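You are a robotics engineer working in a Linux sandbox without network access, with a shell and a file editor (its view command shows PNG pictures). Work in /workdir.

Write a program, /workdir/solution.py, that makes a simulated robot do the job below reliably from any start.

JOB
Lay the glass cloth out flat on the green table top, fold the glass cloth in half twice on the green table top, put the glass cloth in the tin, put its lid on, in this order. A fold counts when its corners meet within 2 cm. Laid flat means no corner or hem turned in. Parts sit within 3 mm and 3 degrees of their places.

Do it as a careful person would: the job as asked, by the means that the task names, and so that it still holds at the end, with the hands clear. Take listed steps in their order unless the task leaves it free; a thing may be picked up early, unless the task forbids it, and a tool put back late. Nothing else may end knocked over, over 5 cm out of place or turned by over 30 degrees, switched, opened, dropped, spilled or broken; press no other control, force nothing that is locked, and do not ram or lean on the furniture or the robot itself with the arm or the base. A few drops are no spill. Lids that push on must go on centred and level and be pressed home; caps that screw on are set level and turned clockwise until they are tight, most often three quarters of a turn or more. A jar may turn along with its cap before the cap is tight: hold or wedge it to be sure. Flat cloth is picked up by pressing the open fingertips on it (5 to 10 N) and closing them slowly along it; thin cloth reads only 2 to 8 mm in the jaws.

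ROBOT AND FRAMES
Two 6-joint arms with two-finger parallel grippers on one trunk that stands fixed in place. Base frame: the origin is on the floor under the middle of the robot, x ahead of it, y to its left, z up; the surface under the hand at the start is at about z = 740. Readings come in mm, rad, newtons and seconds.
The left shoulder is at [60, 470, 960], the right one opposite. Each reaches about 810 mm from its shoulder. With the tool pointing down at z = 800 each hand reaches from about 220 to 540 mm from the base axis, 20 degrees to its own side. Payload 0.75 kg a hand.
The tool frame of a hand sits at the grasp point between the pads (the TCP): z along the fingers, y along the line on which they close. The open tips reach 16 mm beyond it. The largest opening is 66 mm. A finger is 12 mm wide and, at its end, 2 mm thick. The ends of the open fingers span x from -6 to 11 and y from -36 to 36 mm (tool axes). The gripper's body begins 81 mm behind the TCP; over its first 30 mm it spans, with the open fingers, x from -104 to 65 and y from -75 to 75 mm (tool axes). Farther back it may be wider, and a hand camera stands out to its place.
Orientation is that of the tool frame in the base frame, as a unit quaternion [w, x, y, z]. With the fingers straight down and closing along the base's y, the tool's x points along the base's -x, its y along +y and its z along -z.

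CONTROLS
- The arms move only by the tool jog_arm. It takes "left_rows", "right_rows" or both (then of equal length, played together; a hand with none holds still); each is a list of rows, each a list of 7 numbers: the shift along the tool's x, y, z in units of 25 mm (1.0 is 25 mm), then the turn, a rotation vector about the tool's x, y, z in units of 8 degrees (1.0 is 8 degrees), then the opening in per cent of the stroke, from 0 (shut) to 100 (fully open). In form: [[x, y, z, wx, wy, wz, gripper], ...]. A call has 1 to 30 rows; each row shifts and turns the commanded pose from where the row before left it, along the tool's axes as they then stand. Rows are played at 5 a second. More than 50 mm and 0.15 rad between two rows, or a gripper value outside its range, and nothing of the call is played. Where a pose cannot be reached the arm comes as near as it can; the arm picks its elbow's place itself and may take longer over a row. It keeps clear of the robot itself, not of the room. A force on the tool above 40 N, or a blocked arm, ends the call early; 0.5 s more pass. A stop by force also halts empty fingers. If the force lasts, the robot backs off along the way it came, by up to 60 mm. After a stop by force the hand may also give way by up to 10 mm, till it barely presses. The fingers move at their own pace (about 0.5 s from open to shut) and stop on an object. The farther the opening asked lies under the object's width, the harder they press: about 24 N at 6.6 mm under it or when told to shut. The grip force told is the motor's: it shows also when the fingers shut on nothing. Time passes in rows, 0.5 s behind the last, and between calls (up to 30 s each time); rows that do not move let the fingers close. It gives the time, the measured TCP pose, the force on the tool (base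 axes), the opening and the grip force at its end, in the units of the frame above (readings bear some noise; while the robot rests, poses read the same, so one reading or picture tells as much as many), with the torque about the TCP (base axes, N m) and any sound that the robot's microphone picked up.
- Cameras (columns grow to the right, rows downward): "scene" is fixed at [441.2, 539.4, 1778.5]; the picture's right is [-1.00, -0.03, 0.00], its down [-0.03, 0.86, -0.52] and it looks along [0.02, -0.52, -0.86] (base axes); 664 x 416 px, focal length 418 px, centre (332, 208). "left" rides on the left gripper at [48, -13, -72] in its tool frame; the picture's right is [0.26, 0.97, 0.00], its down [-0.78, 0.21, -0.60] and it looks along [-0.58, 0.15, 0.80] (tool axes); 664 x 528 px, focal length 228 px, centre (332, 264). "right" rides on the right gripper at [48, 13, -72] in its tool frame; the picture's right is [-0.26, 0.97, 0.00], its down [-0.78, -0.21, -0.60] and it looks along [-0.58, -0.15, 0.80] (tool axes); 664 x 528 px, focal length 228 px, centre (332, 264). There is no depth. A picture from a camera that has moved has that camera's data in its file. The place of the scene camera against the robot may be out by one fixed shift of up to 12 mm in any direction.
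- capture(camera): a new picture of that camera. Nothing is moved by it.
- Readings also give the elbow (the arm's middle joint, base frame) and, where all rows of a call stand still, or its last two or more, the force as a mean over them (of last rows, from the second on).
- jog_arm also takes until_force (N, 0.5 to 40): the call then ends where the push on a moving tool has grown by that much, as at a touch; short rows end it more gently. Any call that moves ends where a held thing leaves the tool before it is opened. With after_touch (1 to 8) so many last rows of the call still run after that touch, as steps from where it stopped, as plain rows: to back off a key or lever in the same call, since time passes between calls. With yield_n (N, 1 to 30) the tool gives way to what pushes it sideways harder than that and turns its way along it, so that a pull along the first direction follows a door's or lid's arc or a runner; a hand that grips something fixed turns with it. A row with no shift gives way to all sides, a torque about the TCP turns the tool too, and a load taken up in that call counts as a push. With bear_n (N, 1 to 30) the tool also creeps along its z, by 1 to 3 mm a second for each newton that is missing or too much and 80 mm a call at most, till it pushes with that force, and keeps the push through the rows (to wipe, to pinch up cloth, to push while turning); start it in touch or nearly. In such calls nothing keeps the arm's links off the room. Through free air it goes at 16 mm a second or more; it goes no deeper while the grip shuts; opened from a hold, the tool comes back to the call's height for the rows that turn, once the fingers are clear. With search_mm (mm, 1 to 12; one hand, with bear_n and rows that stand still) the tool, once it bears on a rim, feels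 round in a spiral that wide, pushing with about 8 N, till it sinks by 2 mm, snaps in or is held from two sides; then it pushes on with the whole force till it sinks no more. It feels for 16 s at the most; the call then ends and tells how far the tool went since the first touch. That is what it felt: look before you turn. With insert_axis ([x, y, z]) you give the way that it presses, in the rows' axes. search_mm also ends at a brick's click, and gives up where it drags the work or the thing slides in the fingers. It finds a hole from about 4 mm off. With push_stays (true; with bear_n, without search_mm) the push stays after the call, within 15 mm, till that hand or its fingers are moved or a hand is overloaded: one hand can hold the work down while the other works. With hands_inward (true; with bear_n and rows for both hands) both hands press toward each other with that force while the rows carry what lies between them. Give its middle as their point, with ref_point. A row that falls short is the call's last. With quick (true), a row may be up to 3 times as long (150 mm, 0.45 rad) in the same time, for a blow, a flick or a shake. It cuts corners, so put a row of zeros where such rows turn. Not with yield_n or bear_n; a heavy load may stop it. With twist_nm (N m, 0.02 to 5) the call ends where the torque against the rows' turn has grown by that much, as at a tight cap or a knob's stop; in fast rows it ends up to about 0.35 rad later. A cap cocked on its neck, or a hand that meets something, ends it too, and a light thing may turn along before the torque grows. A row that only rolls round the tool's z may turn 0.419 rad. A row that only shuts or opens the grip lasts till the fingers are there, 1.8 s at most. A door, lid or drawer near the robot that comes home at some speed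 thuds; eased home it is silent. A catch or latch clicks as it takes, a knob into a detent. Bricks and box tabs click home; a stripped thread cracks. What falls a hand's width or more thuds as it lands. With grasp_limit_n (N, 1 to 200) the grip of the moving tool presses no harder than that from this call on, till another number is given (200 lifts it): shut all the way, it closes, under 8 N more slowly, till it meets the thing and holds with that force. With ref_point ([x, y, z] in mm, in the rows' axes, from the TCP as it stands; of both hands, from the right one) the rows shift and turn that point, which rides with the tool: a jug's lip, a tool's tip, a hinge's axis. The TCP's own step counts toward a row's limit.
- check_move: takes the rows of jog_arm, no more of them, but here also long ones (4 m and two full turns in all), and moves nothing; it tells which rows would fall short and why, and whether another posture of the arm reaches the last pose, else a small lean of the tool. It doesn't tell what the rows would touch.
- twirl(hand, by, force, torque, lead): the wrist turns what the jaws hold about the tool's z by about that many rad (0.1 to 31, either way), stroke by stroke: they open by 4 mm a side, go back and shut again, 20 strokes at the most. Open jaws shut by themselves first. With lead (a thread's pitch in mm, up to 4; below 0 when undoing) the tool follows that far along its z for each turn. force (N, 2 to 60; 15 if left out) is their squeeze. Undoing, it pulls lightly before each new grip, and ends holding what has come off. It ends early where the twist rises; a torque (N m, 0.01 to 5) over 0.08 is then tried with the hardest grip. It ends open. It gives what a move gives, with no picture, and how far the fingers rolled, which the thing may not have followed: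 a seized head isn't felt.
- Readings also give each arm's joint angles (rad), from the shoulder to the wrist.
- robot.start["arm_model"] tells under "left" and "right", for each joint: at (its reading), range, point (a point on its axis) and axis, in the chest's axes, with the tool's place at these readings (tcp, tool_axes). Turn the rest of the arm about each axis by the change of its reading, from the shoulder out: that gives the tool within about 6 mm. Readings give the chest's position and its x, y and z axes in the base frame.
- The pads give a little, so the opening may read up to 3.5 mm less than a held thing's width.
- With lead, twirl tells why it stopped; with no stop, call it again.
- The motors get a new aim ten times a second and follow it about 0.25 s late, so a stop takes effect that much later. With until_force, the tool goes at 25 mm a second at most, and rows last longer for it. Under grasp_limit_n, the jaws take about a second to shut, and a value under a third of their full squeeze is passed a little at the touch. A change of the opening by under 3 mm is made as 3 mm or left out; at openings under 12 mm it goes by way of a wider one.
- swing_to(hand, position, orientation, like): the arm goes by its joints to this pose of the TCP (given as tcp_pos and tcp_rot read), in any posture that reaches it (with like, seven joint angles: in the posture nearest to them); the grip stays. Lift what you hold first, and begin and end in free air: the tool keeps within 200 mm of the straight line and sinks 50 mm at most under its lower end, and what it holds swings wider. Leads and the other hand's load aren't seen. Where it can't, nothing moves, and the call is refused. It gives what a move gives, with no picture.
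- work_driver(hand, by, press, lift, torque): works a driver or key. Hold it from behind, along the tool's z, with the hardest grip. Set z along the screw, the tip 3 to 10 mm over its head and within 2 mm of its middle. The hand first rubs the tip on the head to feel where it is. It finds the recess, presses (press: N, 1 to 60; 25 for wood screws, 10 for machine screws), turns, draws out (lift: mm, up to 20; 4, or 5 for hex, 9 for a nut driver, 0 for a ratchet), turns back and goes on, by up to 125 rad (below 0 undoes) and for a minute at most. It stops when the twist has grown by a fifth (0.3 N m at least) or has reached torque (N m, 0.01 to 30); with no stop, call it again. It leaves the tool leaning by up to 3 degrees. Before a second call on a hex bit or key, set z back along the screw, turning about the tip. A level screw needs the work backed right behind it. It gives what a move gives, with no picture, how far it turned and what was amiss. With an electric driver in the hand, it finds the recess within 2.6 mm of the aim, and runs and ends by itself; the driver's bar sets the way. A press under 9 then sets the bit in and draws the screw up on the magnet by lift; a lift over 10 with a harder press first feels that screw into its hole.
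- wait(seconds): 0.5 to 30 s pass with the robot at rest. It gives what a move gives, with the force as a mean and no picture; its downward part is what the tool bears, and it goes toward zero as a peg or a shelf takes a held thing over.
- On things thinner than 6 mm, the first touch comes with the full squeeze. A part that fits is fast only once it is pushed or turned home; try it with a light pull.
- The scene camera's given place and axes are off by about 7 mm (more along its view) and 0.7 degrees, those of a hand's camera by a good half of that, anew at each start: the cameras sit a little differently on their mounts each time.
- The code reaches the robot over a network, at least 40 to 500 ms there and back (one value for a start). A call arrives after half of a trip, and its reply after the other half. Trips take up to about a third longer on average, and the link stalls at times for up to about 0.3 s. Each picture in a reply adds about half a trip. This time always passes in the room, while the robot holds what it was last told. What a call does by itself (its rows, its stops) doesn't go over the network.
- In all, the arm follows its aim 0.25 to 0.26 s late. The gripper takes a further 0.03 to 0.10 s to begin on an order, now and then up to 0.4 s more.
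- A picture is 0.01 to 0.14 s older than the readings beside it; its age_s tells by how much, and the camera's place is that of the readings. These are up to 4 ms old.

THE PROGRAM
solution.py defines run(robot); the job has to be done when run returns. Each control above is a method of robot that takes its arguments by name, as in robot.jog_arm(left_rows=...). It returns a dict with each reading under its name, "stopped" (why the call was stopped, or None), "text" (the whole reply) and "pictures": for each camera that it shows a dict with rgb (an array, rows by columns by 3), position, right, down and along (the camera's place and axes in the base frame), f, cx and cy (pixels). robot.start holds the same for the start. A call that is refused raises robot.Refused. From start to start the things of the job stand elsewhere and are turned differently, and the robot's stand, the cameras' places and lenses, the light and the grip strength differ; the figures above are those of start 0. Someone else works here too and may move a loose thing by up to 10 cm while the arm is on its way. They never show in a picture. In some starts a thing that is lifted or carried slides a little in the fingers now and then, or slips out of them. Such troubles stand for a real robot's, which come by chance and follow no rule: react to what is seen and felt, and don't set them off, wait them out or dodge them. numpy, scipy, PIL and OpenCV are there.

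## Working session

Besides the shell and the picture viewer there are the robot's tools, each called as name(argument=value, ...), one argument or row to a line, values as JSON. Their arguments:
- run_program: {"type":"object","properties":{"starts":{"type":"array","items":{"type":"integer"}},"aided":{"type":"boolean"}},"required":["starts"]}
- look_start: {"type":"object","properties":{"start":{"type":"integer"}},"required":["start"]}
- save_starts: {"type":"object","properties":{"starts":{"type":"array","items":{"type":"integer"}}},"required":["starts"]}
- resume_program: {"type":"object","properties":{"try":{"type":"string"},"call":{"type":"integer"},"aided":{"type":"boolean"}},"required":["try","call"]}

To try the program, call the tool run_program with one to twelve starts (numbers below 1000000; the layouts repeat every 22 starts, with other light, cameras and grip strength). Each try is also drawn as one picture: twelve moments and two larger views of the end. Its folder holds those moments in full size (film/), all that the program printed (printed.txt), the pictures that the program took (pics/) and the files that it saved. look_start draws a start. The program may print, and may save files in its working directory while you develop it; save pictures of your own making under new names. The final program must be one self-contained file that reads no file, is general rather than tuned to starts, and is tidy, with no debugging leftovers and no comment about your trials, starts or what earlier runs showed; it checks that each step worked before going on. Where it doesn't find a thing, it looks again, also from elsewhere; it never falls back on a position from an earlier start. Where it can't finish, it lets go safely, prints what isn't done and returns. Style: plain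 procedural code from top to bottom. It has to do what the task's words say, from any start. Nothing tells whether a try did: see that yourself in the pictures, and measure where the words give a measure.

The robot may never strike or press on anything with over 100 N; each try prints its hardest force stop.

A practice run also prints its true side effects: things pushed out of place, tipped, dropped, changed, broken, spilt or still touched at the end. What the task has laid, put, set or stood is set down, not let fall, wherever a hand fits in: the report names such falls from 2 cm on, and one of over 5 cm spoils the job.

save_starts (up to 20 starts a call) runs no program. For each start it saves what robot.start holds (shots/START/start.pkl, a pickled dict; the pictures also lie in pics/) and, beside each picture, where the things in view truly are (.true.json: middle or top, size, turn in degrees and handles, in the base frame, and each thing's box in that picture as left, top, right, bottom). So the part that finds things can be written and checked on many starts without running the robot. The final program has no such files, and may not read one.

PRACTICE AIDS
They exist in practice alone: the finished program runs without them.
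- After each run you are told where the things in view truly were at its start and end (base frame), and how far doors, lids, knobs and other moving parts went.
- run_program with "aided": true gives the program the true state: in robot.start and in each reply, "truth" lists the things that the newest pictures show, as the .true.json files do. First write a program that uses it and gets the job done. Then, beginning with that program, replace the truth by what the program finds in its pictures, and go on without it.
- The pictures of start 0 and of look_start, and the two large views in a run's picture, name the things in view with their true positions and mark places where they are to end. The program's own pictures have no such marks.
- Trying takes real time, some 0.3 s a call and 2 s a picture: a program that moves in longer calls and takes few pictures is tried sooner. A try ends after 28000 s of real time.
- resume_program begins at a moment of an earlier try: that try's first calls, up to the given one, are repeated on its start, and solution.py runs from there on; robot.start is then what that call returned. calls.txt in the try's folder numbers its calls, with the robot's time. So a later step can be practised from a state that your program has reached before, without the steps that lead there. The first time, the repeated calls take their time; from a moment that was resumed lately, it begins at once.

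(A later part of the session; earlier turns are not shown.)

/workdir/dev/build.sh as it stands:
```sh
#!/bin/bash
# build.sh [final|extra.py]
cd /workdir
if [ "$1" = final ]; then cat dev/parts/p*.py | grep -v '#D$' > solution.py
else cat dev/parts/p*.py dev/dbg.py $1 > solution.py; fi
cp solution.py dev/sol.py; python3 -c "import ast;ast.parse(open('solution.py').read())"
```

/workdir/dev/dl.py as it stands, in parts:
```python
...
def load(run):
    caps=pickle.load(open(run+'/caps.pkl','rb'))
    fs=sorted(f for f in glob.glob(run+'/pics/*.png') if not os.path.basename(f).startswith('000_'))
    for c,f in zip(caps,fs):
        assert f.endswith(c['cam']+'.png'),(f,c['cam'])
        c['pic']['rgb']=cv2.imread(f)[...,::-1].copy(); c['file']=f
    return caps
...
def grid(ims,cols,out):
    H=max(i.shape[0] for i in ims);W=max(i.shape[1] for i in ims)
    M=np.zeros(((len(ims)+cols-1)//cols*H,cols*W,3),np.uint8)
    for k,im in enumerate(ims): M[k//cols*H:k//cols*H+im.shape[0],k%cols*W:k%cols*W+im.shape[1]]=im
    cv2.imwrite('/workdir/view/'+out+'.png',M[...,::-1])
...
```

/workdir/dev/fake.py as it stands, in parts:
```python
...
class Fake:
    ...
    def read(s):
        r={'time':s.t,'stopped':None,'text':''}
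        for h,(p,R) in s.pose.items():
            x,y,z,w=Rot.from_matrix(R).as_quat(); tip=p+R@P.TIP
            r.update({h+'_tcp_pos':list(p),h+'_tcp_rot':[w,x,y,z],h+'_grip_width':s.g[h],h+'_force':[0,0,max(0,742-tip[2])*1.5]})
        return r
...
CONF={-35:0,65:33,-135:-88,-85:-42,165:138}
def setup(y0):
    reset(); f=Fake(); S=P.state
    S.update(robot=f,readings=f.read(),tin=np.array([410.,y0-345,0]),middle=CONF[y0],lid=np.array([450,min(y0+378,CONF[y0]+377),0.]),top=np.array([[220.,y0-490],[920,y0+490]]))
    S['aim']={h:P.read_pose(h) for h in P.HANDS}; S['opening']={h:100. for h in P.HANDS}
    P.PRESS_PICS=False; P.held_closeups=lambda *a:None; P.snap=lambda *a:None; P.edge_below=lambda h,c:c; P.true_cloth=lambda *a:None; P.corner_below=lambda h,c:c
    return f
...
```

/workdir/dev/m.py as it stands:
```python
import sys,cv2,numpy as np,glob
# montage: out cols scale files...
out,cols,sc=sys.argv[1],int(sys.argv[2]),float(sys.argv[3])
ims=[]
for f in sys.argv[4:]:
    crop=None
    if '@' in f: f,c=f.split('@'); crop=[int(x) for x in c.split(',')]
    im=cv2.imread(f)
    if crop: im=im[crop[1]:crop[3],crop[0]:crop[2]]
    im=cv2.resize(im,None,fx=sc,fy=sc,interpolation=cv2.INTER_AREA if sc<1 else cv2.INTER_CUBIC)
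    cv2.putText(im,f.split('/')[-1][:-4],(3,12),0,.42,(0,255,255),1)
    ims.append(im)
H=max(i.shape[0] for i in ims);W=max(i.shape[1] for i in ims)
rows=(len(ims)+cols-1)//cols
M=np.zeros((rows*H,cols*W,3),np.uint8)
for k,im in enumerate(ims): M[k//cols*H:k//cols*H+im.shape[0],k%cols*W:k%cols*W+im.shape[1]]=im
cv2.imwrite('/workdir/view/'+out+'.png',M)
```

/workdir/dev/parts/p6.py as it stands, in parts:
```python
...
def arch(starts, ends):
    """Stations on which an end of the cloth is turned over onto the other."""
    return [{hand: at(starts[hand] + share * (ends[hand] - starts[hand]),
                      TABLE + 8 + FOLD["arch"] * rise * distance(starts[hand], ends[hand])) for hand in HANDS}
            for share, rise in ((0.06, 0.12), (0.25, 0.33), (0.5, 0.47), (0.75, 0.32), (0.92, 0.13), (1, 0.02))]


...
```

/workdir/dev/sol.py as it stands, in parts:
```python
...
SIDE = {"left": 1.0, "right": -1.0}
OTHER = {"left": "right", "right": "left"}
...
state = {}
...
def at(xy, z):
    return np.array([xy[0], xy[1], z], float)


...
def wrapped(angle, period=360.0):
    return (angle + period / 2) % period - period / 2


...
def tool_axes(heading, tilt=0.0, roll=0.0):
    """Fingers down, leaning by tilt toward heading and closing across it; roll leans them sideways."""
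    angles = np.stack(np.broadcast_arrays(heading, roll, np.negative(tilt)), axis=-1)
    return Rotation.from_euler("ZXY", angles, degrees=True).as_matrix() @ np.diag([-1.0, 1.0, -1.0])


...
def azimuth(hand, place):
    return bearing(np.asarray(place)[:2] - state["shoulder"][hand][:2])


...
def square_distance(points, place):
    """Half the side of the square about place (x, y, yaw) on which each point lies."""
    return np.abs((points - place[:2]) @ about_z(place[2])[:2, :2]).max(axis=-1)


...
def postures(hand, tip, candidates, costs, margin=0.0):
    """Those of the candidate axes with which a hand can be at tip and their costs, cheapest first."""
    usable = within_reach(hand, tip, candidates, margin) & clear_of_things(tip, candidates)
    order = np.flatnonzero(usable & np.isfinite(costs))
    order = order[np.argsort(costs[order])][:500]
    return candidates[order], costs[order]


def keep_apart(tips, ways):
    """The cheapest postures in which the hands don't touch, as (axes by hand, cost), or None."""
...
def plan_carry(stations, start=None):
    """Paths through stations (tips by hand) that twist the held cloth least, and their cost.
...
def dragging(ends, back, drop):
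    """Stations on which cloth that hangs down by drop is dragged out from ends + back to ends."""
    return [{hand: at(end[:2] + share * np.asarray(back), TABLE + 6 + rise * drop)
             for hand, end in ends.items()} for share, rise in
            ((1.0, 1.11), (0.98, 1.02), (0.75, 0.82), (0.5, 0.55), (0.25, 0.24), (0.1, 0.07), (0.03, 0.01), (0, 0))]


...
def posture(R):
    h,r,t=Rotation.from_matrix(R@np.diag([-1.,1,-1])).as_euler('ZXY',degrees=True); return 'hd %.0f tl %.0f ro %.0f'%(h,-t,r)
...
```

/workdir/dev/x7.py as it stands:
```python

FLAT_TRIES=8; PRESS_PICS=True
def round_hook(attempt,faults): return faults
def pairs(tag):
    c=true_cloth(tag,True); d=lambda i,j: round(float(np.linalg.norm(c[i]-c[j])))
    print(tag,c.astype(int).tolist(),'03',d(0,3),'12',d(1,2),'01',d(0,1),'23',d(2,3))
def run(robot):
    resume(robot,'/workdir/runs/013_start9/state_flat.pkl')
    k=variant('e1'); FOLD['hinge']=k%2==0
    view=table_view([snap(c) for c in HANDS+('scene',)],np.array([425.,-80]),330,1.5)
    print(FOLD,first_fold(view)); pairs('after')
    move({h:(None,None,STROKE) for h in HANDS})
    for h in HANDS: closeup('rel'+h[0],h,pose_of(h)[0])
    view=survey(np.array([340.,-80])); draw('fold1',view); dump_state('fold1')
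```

View /workdir/view/a.png

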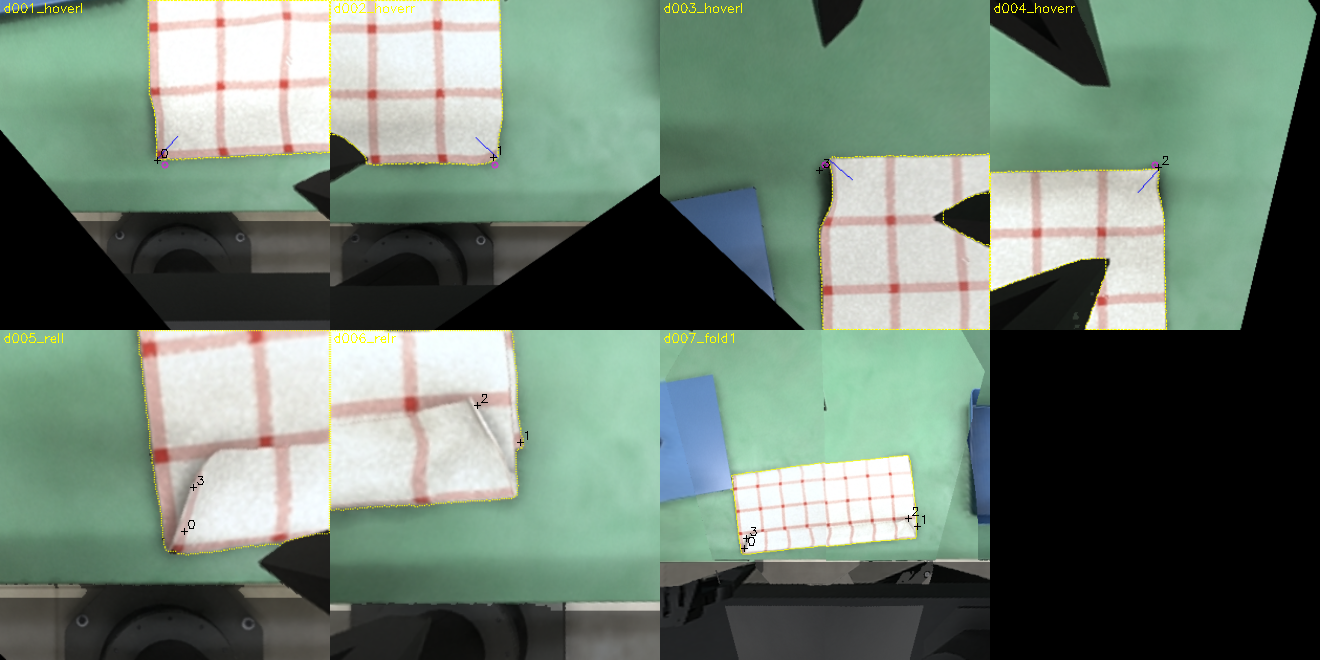

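```bash
cd /workdir; python3 - <<'EOF'
p='dev/parts/p6.py'; s=open(p).read()
s=s.replace("((0.06, 0.12), (0.25, 0.33), (0.5, 0.47), (0.75, 0.32), (0.92, 0.13), (1, 0.02))","((0.06, 0.12), (0.25, 0.28), (0.48, 0.33), (0.66, 0.18), (0.84, 0.07), (1, 0.03))")
open(p,'w').write(s)
EOF
dev/build.sh dev/x7.py
```

```text
(no output)
```

resume_program(
  try="013_start9",
  call=150,
  aided=true,
)

```text
start 9: the program ran to its end; ended at 277 s after 43 calls; force stops 0; side effects: none; picture: runs/020_start9/film.png
truly, at the start (base frame, mm): glass cloth middle [476.0, -150.0, 759.0], its own corners [[386.0, -132.0, 741.0], [399.0, -252.0, 741.0], [546.0, -132.0, 741.0], [444.0, -41.0, 741.0]], 24% lying open; green table top top [570.0, -135.0, 740.0], turned 90.0 degrees; tin top [410.0, -480.0, 744.0], turned -90.0 degrees; tin lid middle [408.0, 161.0, 757.0], turned -57.0 degrees; tin middle [410.0, -480.0, 765.0], turned -90.0 degrees
truly, at the end (base frame, mm): glass cloth middle [299.0, -79.0, 743.0], its own corners [[206.0, 89.0, 742.0], [214.0, -243.0, 751.0], [270.0, -250.0, 759.0], [261.0, 85.0, 755.0]], 49% lying open; green table top top [570.0, -135.0, 740.0], turned 90.0 degrees; tin top [410.0, -480.0, 744.0], turned -90.0 degrees; tin lid middle [445.0, 239.0, 757.0], turned -80.0 degrees; tin middle [410.0, -480.0, 765.0], turned -90.0 degrees; tube sleeve middle [363.0, 429.0, 775.0], turned -90.0 degrees; tube sleeve middle [411.0, 429.0, 775.0], turned -90.0 degrees; blue sample tube middle [459.0, 429.0, 785.0], turned -90.0 degrees; yellow sample tube middle [507.0, 429.0, 785.0], turned -90.0 degrees; tube sleeve middle [363.0, 475.0, 775.0], turned -90.0 degrees; tube sleeve middle [411.0, 475.0, 775.0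], turned -90.0 degrees; red sample tube middle [459.0, 475.0, 785.0], turned -90.0 degrees
{'hinge': False, 'care': 0.8, 'arch': 1.0} True
after [[206, 89, 742], [214, -243, 751], [270, -250, 759], [261, 85, 755]] 03 57 12 57 01 332 23 335
```

resume_program(
  try="013_start9",
  call=150,
  aided=true,
)

```text
start 9: the program ran to its end; ended at 270 s after 41 calls; force stops 0; side effects: none; picture: runs/021_start9/film.png
truly, at the start (base frame, mm): glass cloth middle [476.0, -150.0, 759.0], its own corners [[386.0, -132.0, 741.0], [399.0, -252.0, 741.0], [546.0, -132.0, 741.0], [444.0, -41.0, 741.0]], 24% lying open; green table top top [570.0, -135.0, 740.0], turned 90.0 degrees; tin top [410.0, -480.0, 744.0], turned -90.0 degrees; tin lid middle [408.0, 161.0, 757.0], turned -57.0 degrees; tin middle [410.0, -480.0, 765.0], turned -90.0 degrees
truly, at the end (base frame, mm): glass cloth middle [307.0, -81.0, 743.0], its own corners [[201.0, 75.0, 740.0], [265.0, -265.0, 747.0], [277.0, -248.0, 765.0], [263.0, 76.0, 748.0]], 46% lying open; green table top top [570.0, -135.0, 740.0], turned 90.0 degrees; tin top [410.0, -480.0, 744.0], turned -90.0 degrees; tin lid middle [445.0, 239.0, 757.0], turned -80.0 degrees; tin middle [410.0, -480.0, 765.0], turned -90.0 degrees; tube sleeve middle [363.0, 429.0, 775.0], turned -90.0 degrees; tube sleeve middle [411.0, 429.0, 775.0], turned -90.0 degrees; blue sample tube middle [459.0, 429.0, 785.0], turned -90.0 degrees; yellow sample tube middle [507.0, 429.0, 785.0], turned -90.0 degrees; tube sleeve middle [363.0, 475.0, 775.0], turned -90.0 degrees; tube sleeve middle [411.0, 475.0, 775.0], turned -90.0 degrees; red sample tube middle [459.0, 475.0, 785.0], turned -90.0 degrees
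{'hinge': True, 'care': 0.8, 'arch': 1.0} True
after [[201, 75, 740], [265, -265, 747], [277, -248, 765], [263, 76, 748]] 03 63 12 28 01 346 23 325
```

```bash
cd /workdir; grep -hE "TRUE|fold|pressed" runs/02[01]_start9/log.txt | cut -c1-150;  python3 dev/m.py a 3 1 runs/02[01]_start9/d00[567]*.png
```

```text
242.3 pressed left=([8.1 -1.13 5.5] 9.6) right=([0.29 5.3 1.76] 14.6)
252.2 TRUE pinched open 0.97 top 755.0 ((262 97 744) (260 -251 751) (606 -237 741) (603 78 753))
252.2 fold left=[598.5 76.6] right=[596.7 -238.7] left=[256.5 82.7] right=[259.1 -246.5]
255.7 TRUE top open 0.57 top 858.0 ((261 97 744) (259 -250 751) (441 -239 843) (438 78 844))
262.5 TRUE held open 0.50 top 767.0 ((206 93 744) (214 -252 751) (268 -242 753) (262 80 755))
268.2 TRUE after open 0.49 top 771.0 ((206 89 742) (214 -243 751) (270 -250 759) (261 85 755))
275.1 TRUE survey open 0.49 top 771.0 ((206 89 742) (214 -243 751) (270 -250 759) (261 85 755))
275.1 STATE fold1
241.8 pressed left=([7.6 -2.02 5.8] 10.1) right=([-0.74 3.6 2.03] 14.3)
247.7 TRUE pinched open 0.94 top 755.0 ((270 92 744) (274 -258 750) (593 -249 749) (595 66 741))
247.7 fold left=[589.9 72.0] right=[591.0 -242.9] left=[256.5 82.6] right=[259.1 -247.2]
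251.2 TRUE top open 0.55 top 858.0 ((268 92 744) (274 -258 751) (431 -251 850) (430 72 828))
256.0 TRUE held open 0.46 top 765.0 ((216 80 741) (259 -262 746) (261 -255 759) (260 73 743))
262.3 TRUE after open 0.46 top 765.0 ((201 75 740) (265 -265 747) (277 -248 765) (263 76 748))
267.8 TRUE survey open 0.46 top 765.0 ((201 75 740) (265 -265 747) (277 -248 765) (263 76 748))
267.8 STATE fold1
```

View /workdir/view/a.png

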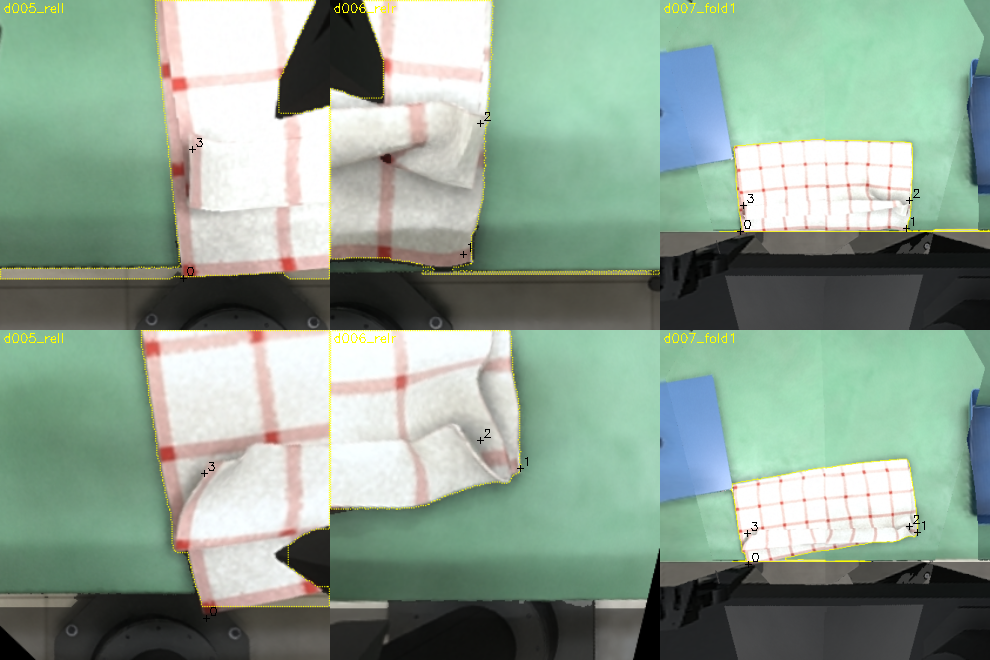

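```bash
cd /workdir; cat dev/pp.py | head -30; for s in 9 7 3 5; do echo "== $s"; awk '/STATE flat/{f=1} f{print} /FOLD1/{if(f)exit}' runs/013_start$s/log.txt | grep -E "edge|landing|pressed|TRUE|g [0-9]\." | head -12 | cut -c1-140; grep -B8 "STATE flat" runs/013_start$s/log.txt | grep "TRUE" | cut -c1-140; done
```

```text
import sys; sys.path.insert(0,'/workdir/dev')
import dl,cv2,numpy as np,re
ims=[]
for a in sys.argv[2:]:
    run,s,*ts=a.split(':'); caps=dl.load('/workdir/runs/%s_start%s'%(run,s))
    for t in ts:
        h='left' if t[-1]=='l' else 'right'; t=float(t[:-1])
        cs=[c for c in caps if c['cam']==h and c['read']['time']>t][:2]
        for c in cs:
            x=345 if h=='right' else 319
            im=cv2.resize(c['pic']['rgb'][165:285,x-70:x+70],None,fx=1.9,fy=1.9,interpolation=cv2.INTER_CUBIC)
            cv2.putText(im,'%s %.0f%s g%.1f'%(s,t,h[0],c['read'][h+'_grip_width']),(2,12),0,.45,(0,0,255),1); ims.append(im)
dl.grid(ims,6,sys.argv[1])
== 9
224.3 edge left [420.0 91.1] [418.9 97.0]
224.3 edge right [426.3 -253.8] [425.9 -258.1]
229.4 landing left=[0.30 -0.41 12.6] right=[0.15 1.76 11.3]
231.3 pressed left=([5.3 -1.58 3.9] 8.3) right=([4.3 3.1 2.44] 6.6)
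238.7   . l [419.1 81.4 743.8] lag [3.7 -4.3 10.5] hd -89 tl 1 F [-2.00 1.40 10.2] g 7.9 w1059
238.7   . r [427.9 -244.3 742.3] lag [5.5 2.98 6.5] hd 91 tl 0 F [-1.20 0.60 10.2] g 4.6 w1059
241.6   . l [413.7 87.2 744.2] lag [-1.67 1.42 -7.8] hd -89 tl -0 F [1.80 -2.00 -1.70] g 2.40 w1089
241.6   . r [422.4 -247.4 743.8] lag [0.10 -0.13 -8.2] hd 90 tl -0 F [3.5 3.9 -2.30] g 2.40 w1089
245.6   . l [480.3 86.7 942.8] lag [0.27 2.85 -0.78] hd -90 tl 12 F [-7.7 6.1 -1.60] g 2.40 w1116
245.6   . r [477.2 -249.3 941.2] lag [-2.79 1.59 -2.33] hd 89 tl -0 F [-5.4 -2.50 -0.50] g 2.40 w1116
245.6 TRUE fold hang open 0.07 top 957.0 ((455 95 782) (451 -250 781) (467 -256 777) (484 94 783))
251.9   . l [274.6 80.3 751.8] lag [7.6 -3.5 5.8] hd -90 tl 1 F [1.80 -1.40 1.90] g 2.40 w1169
220.1 TRUE survey open 1.00 top 751.0 ((246 92 744) (252 -254 751) (606 -254 748) (595 99 750))
== 7
364.2 edge left [449.4 198.5] [449.4 206.8]
364.2 edge right [447.9 -143.7] [446.8 -152.2]
369.4 landing left=[1.01 0.24 12.6] right=[0.87 -0.65 16.1]
371.3 pressed left=([3.8 -3.1 2.94] 7.5) right=([2.75 3.5 1.88] 3.2)
373.1 pressed left=([4.0 -3.2 2.95] 7.8) right=([3.3 3.9 1.78] 7.5)
380.5   . l [451.3 192.7 742.9] lag [5.0 -5.7 8.1] hd -91 tl 1 F [-1.50 1.30 7.6] g 2.30 w1717
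380.5   . r [451.0 -139.2 742.2] lag [5.0 5.6 13.1] hd 90 tl 1 F [-3.9 -3.0 9.9] g 3.0 w1717
382.9   . l [445.4 196.7 743.7] lag [-0.86 -1.72 -8.3] hd -91 tl -0 F [4.4 -2.70 -2.50] g 2.30 w1729
382.9   . r [445.3 -144.1 744.2] lag [-0.61 0.64 -7.8] hd 90 tl -1 F [4.4 4.8 -3.2] g 2.60 w1729
386.7   . l [476.6 200.7 941.6] lag [-3.4 -2.84 -1.97] hd -91 tl 0 F [-5.7 3.4 -0.80] g 2.30 w1746
386.7   . r [478.5 -135.6 946.9] lag [-1.52 1.69 3.3] hd 90 tl -0 F [-7.0 -5.3 -1.80] g 2.60 w1746
386.7 TRUE fold hang open 0.08 top 961.0 ((474 206 776) (463 -143 787) (466 -144 784) (477 208 776))
360.2 TRUE survey open 0.99 top 750.0 ((268 205 741) (273 -146 746) (623 -141 741) (622 202 750))
== 3
300.4 edge left [442.1 163.7] [441.6 172.7]
300.4 edge right [453.3 -169.8] [454.1 -179.7]
304.2 landing left=[-0.59 -0.81 14.6] right=[0.20 0.13 14.1]
305.7 pressed left=([4.3 -0.30 3.8] 6.6) right=([2.11 1.98 4.6] 9.1)
312.0   . l [441.5 157.4 743.6] lag [4.3 -2.42 9.3] hd -89 tl 5 F [-3.8 2.30 8.5] g 2.30 w1617
312.0   . r [455.3 -166.1 744.3] lag [3.9 3.6 10.1] hd 93 tl 0 F [-2.20 -0.50 11.4] g 7.0 w1617
313.8   . l [436.1 161.5 744.0] lag [-1.18 1.67 -8.0] hd -89 tl 4 F [2.60 -2.40 -1.80] g 2.30 w1628
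313.8   . r [450.5 -170.0 745.0] lag [-0.94 -0.38 -7.0] hd 93 tl -1 F [5.4 5.4 -2.40] g 2.30 w1628
317.4   . l [477.5 167.1 943.3] lag [-2.54 1.22 -0.27] hd -91 tl 0 F [-6.7 4.7 -2.70] g 2.30 w1641
317.4   . r [476.2 -165.1 943.6] lag [-3.8 0.82 0.00] hd 91 tl -0 F [-6.4 -4.8 -2.20] g 2.30 w1641
317.4 TRUE fold hang open 0.09 top 956.0 ((492 193 804) (474 -151 780) (502 -171 780) (507 175 781))
322.1   . l [274.4 162.9 750.2] lag [7.4 -3.00 4.2] hd -91 tl 1 F [1.30 -0.90 2.20] g 2.30 w1664
297.8 TRUE survey open 0.99 top 761.0 ((266 168 741) (286 -181 755) (621 -165 761) (618 172 752))
== 5
264.9 edge left [431.3 216.3] [431.7 225.3]
264.9 edge right [451.5 -129.1] [451.5 -135.5]
268.5 landing left=[-0.85 -1.73 13.4] right=[0.69 -0.08 14.8]
270.0 pressed left=([5.4 -2.98 3.8] 4.8) right=([-0.42 6.8 0.02] 3.1)
271.4 pressed left=([6.2 -3.7 3.9] 13.3) right=([0.66 7.8 -0.12] 7.1)
277.6   . l [433.5 206.7 743.4] lag [8.3 -7.8 12.1] hd -88 tl 1 F [-1.70 1.50 11.1] g 2.80 w1354
277.6   . r [454.6 -122.4 739.9] lag [2.42 8.8 11.4] hd 92 tl 1 F [-0.80 -1.20 9.1] g 2.30 w1354
278.8   . l [425.7 210.8 745.9] lag [0.52 -3.7 -6.1] hd -88 tl 0 F [5.1 -4.9 -2.80] g 2.80 w1365
278.8   . r [448.8 -126.9 742.7] lag [-3.3 4.2 -9.3] hd 92 tl 0 F [4.2 5.2 -3.4] g 2.30 w1365
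282.5   . l [477.2 203.1 942.8] lag [-2.79 -2.01 -0.76] hd -92 tl 0 F [-5.3 2.40 -1.10] g 2.80 w1391
282.5   . r [475.9 -131.0 943.3] lag [-4.1 2.33 -0.27] hd 89 tl 0 F [-6.7 -5.2 -2.00] g 2.30 w1391
282.5 TRUE fold hang open 0.09 top 958.0 ((477 220 798) (488 -128 784) (494 -142 781) (483 202 778))
262.4 TRUE survey open 0.98 top 752.0 ((260 207 750) (277 -138 743) (629 -123 741) (610 220 741))
```

```bash
cd /workdir; python3 dev/pp.py a 013:9:230l:230r 013:7:370l:370r 013:3:304.5l:304.5r 013:5:269l:269r; python3 - <<'EOF'
import sys; sys.path.insert(0,'/workdir/dev')
import dl,cv2
ims=[]
for s,t in ((9,245),(3,317),(5,282)):
    caps=dl.load('/workdir/runs/013_start%d'%s)
    for h in ('left','right'):
        c=[c for c in caps if c['cam']==h and c['read']['time']>t][0]; ims.append(c['pic']['rgb'][60:460,130:530])
dl.grid([cv2.resize(i,(266,266)) for i in ims],6,'b')
a=cv2.imread('/workdir/view/a.png'); b=cv2.imread('/workdir/view/b.png')
import numpy as np; cv2.imwrite('/workdir/view/a.png',np.vstack([a,b]))
EOF
```

```text
(no output)
```

View /workdir/view/a.png

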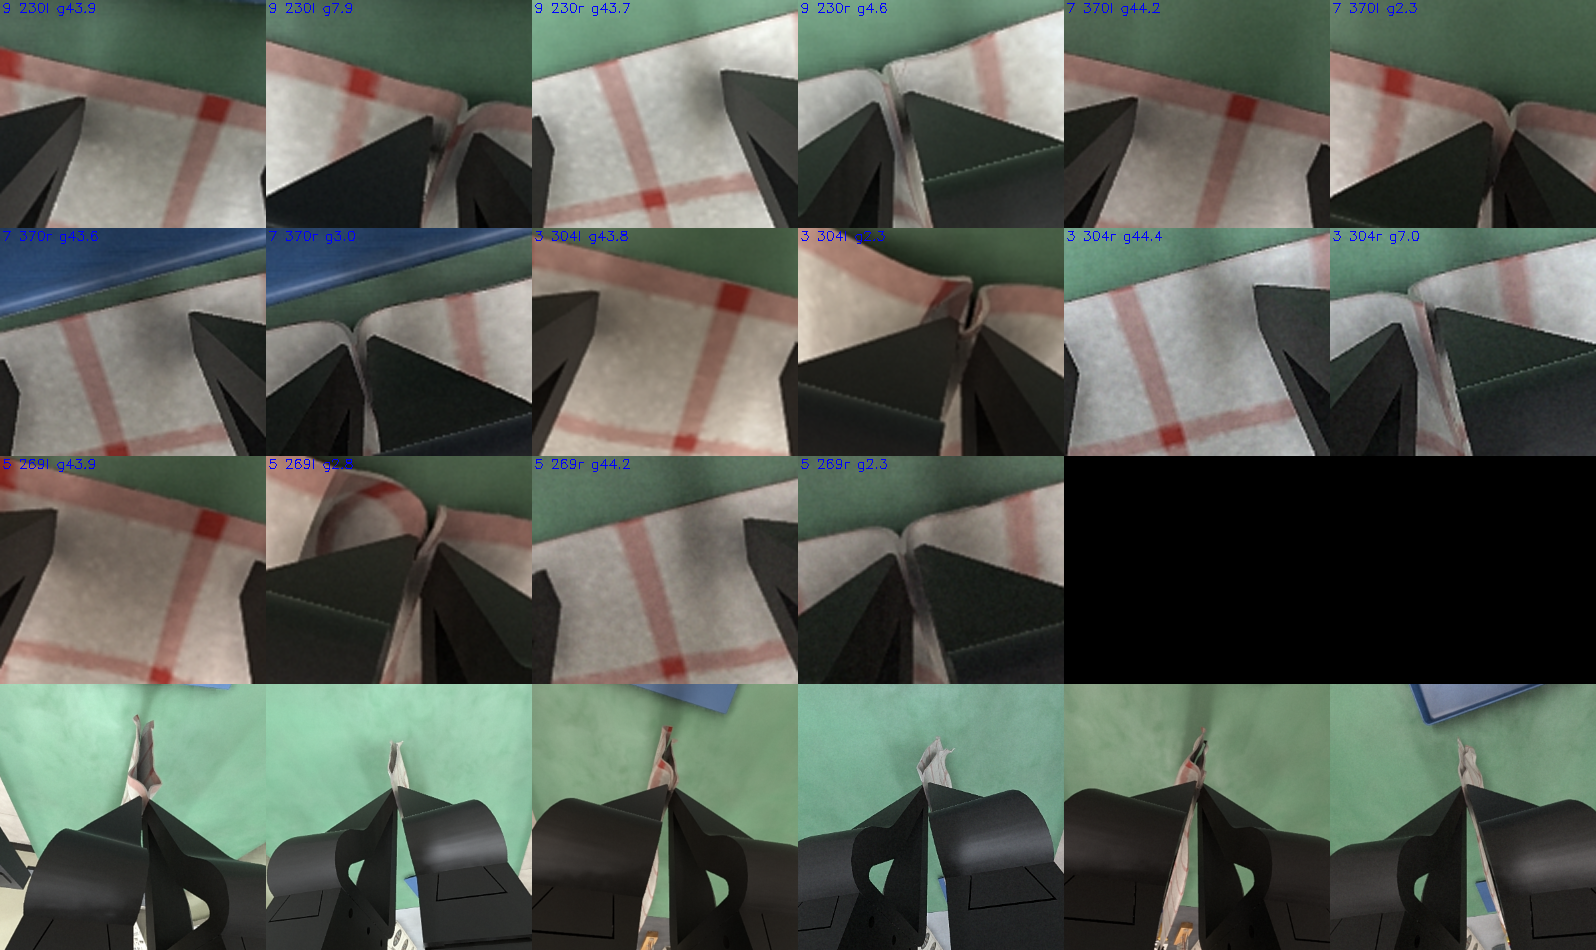

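```bash
cd /workdir; cat > /tmp/t4.py <<'EOF'
import sys,os,time; sys.path.insert(0,'/workdir/dev')
import fake, sol as S, numpy as np
from fake import *
d=S.direction
turn, tilt = (g.ravel() for g in np.meshgrid(np.arange(-180, 180, 5), np.arange(-20, 41, 4)))
def pinch_cost(spots):
    tips,ways={}, {}
    for hand,(p,cl) in spots.items():
        tips[hand]=S.at(p,740); heading=cl+90+turn
        costs=tilt**2/30+.3*abs(tilt)+2*abs(S.wrapped(turn,180))+.15*np.maximum(abs(S.wrapped(heading-S.azimuth(hand,tips[hand])))-75,0)
        costs=np.where(abs(S.wrapped(turn,180))<=10,costs,np.inf)
        ways[hand]=S.postures(hand,tips[hand],S.tool_axes(heading,tilt),costs,10)
    return S.keep_apart(tips,ways)
y0=int(sys.argv[1]); f=setup(y0); m=CONF[y0]
S.state['lid']=np.array([590.,y0+370,0])
for al in (-90,-60,-45,-30,30,45,60,90):
    res=[]
    ext=86*abs(np.cos(np.radians(al)))+173*abs(np.sin(np.radians(al)))
    for cy in range(-160,241,40):
        c=np.array([242+ext,cy]); u=d(al); v=d(al+90)
        pts=np.array([c+a*u+b*v for a in np.linspace(-86,86,5) for b in np.linspace(-173,173,9)])
        if S.square_distance(pts,S.state['tin']).min()<113+25 or S.square_distance(pts,S.state['lid']).min()<114+20: continue
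        near='right' if al>0 else 'left'
        p=pinch_cost({near:(c-74*u,al+90),S.OTHER[near]:(c+74*u,al+90)})
        if not p: continue
        for s in (-1,1):
            ends={h:c+s*86*u+S.SIDE[h]*161*v for h in S.HANDS}
            st=S.dragging(ends,-s*213*u,178)
            start={h:(np.array([430,m+S.SIDE[h]*161,940.]),S.tool_axes(-S.SIDE[h]*90)) for h in S.HANDS}
            paths,cost=S.plan_carry([st[0],st[-1]],start)
            if cost<np.inf: res.append((cost+p[1],cy,s,round(cost),round(p[1]),[S.posture(p[0][h]) for h in S.HANDS],[S.posture(paths[h][-1][1]) for h in S.HANDS]))
    for r in sorted(res)[:2]: print(y0,al,*r[1:])
EOF
(python3 /tmp/t4.py -35; python3 /tmp/t4.py 165) > /tmp/o1 & (python3 /tmp/t4.py -135; python3 /tmp/t4.py 65) > /tmp/o2; wait; cat /tmp/o1 /tmp/o2 | tr -d "'"
```

```text
-35 -90 80 1 161 51 [hd 90 tl -12 ro 0, hd 90 tl 28 ro 0] [hd 170 tl -30 ro 20, hd -0 tl -0 ro 0]
-35 -90 80 -1 164 51 [hd 90 tl -12 ro 0, hd 90 tl 28 ro 0] [hd 180 tl -5 ro 0, hd -0 tl -0 ro 30]
-35 -60 40 1 95 73 [hd -60 tl 24 ro 0, hd -70 tl -20 ro -0] [hd -160 tl -15 ro 30, hd 30 tl -0 ro 0]
-35 -60 0 -1 137 47 [hd -60 tl 28 ro 0, hd -60 tl -12 ro 0] [hd -150 tl 5 ro 0, hd 30 tl -5 ro 0]
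-35 -45 -40 1 82 45 [hd -45 tl 28 ro 0, hd -45 tl -12 ro 0] [hd -165 tl -20 ro 30, hd 45 tl -0 ro 0]
-35 -45 -40 -1 112 45 [hd -45 tl 28 ro 0, hd -45 tl -12 ro 0] [hd -135 tl -0 ro 0, hd 45 tl -0 ro 0]
-35 -30 -40 1 47 44 [hd -30 tl 32 ro 0, hd -30 tl -0 ro 0] [hd -120 tl -0 ro 20, hd 60 tl -0 ro 0]
-35 -30 -40 -1 84 44 [hd -30 tl 32 ro 0, hd -30 tl -0 ro 0] [hd -120 tl -0 ro 0, hd 60 tl 0 ro 10]
-35 30 40 1 47 44 [hd 30 tl -0 ro 0, hd 30 tl 32 ro 0] [hd -60 tl -0 ro 0, hd 120 tl -0 ro -20]
-35 30 80 1 55 43 [hd 30 tl -12 ro 0, hd 30 tl 28 ro 0] [hd -60 tl -0 ro 0, hd 110 tl 20 ro -20]
-35 45 40 1 82 45 [hd 45 tl -12 ro 0, hd 45 tl 28 ro 0] [hd -45 tl -0 ro 0, hd 165 tl -20 ro -30]
-35 45 40 -1 112 45 [hd 45 tl -12 ro 0, hd 45 tl 28 ro 0] [hd -45 tl -0 ro 0, hd 135 tl -0 ro 0]
-35 60 -40 1 95 73 [hd 70 tl -20 ro 0, hd 60 tl 24 ro 0] [hd -30 tl -0 ro 0, hd 160 tl -15 ro -30]
-35 60 0 -1 137 47 [hd 60 tl -12 ro 0, hd 60 tl 28 ro 0] [hd -30 tl -5 ro 0, hd 150 tl 5 ro 0]
-35 90 -80 1 161 51 [hd -90 tl 28 ro 0, hd -90 tl -12 ro 0] [hd -0 tl -0 ro 0, hd -170 tl -30 ro -20]
-35 90 -80 -1 164 51 [hd -90 tl 28 ro 0, hd -90 tl -12 ro 0] [hd -0 tl -0 ro -30, hd 180 tl -5 ro 0]
165 -90 80 1 161 53 [hd -90 tl 28 ro 0, hd -90 tl -12 ro 0] [hd 170 tl -30 ro 20, hd -0 tl -0 ro 0]
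165 -90 80 -1 164 53 [hd -90 tl 28 ro 0, hd -90 tl -12 ro 0] [hd 180 tl -5 ro 0, hd -0 tl -0 ro 30]
165 30 160 -1 119 44 [hd 30 tl -0 ro 0, hd 30 tl 32 ro 0] [hd -50 tl -5 ro 0, hd 120 tl 5 ro 0]
-135 -30 -80 1 55 43 [hd -30 tl 28 ro 0, hd -30 tl -12 ro -0] [hd -110 tl 20 ro 20, hd 60 tl -0 ro 0]
-135 -30 -120 1 62 43 [hd -30 tl 28 ro 0, hd -30 tl -12 ro -0] [hd -110 tl 15 ro 30, hd 60 tl -0 ro 0]
-135 30 40 1 47 44 [hd 30 tl -0 ro 0, hd 30 tl 32 ro 0] [hd -60 tl -0 ro 0, hd 120 tl -0 ro -20]
-135 30 40 -1 84 44 [hd 30 tl -0 ro 0, hd 30 tl 32 ro 0] [hd -60 tl -0 ro -10, hd 120 tl -0 ro 0]
-135 45 40 1 82 45 [hd 45 tl -12 ro 0, hd 45 tl 28 ro 0] [hd -45 tl -0 ro 0, hd 165 tl -20 ro -30]
-135 45 40 -1 112 45 [hd 45 tl -12 ro 0, hd 45 tl 28 ro 0] [hd -45 tl -0 ro 0, hd 135 tl -0 ro 0]
-135 60 -40 1 95 73 [hd 70 tl -20 ro 0, hd 60 tl 24 ro 0] [hd -30 tl -0 ro 0, hd 160 tl -15 ro -30]
-135 60 0 -1 137 47 [hd 60 tl -12 ro 0, hd 60 tl 28 ro 0] [hd -30 tl -5 ro 0, hd 150 tl 5 ro 0]
-135 90 -80 1 161 51 [hd -90 tl 28 ro 0, hd -90 tl -12 ro 0] [hd -0 tl -0 ro 0, hd -170 tl -30 ro -20]
-135 90 -80 -1 164 51 [hd -90 tl 28 ro 0, hd -90 tl -12 ro 0] [hd -0 tl -0 ro -30, hd 180 tl -5 ro 0]
65 -90 80 1 161 51 [hd 90 tl -12 ro 0, hd 90 tl 28 ro 0] [hd 170 tl -30 ro 20, hd -0 tl -0 ro 0]
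65 -90 80 -1 164 51 [hd 90 tl -12 ro 0, hd 90 tl 28 ro 0] [hd 180 tl -5 ro 0, hd -0 tl -0 ro 30]
65 -60 40 1 95 89 [hd 115 tl -20 ro 0, hd 110 tl 24 ro 0] [hd -160 tl -15 ro 30, hd 30 tl -0 ro 0]
65 -60 40 -1 123 89 [hd 115 tl -20 ro 0, hd 110 tl 24 ro 0] [hd -150 tl 5 ro 0, hd 30 tl -5 ro 0]
65 30 80 1 55 43 [hd 30 tl -12 ro 0, hd 30 tl 28 ro 0] [hd -60 tl -0 ro 0, hd 110 tl 20 ro -20]
65 30 120 1 62 43 [hd 30 tl -12 ro 0, hd 30 tl 28 ro 0] [hd -60 tl -0 ro 0, hd 110 tl 15 ro -30]
65 45 80 -1 123 44 [hd 45 tl -12 ro 0, hd 45 tl 28 ro 0] [hd -45 tl -0 ro 0, hd 135 tl -0 ro 0]
65 90 -40 -1 183 52 [hd -90 tl 28 ro 0, hd -90 tl -12 ro 0] [hd -0 tl -0 ro -20, hd 170 tl -5 ro -10]
```

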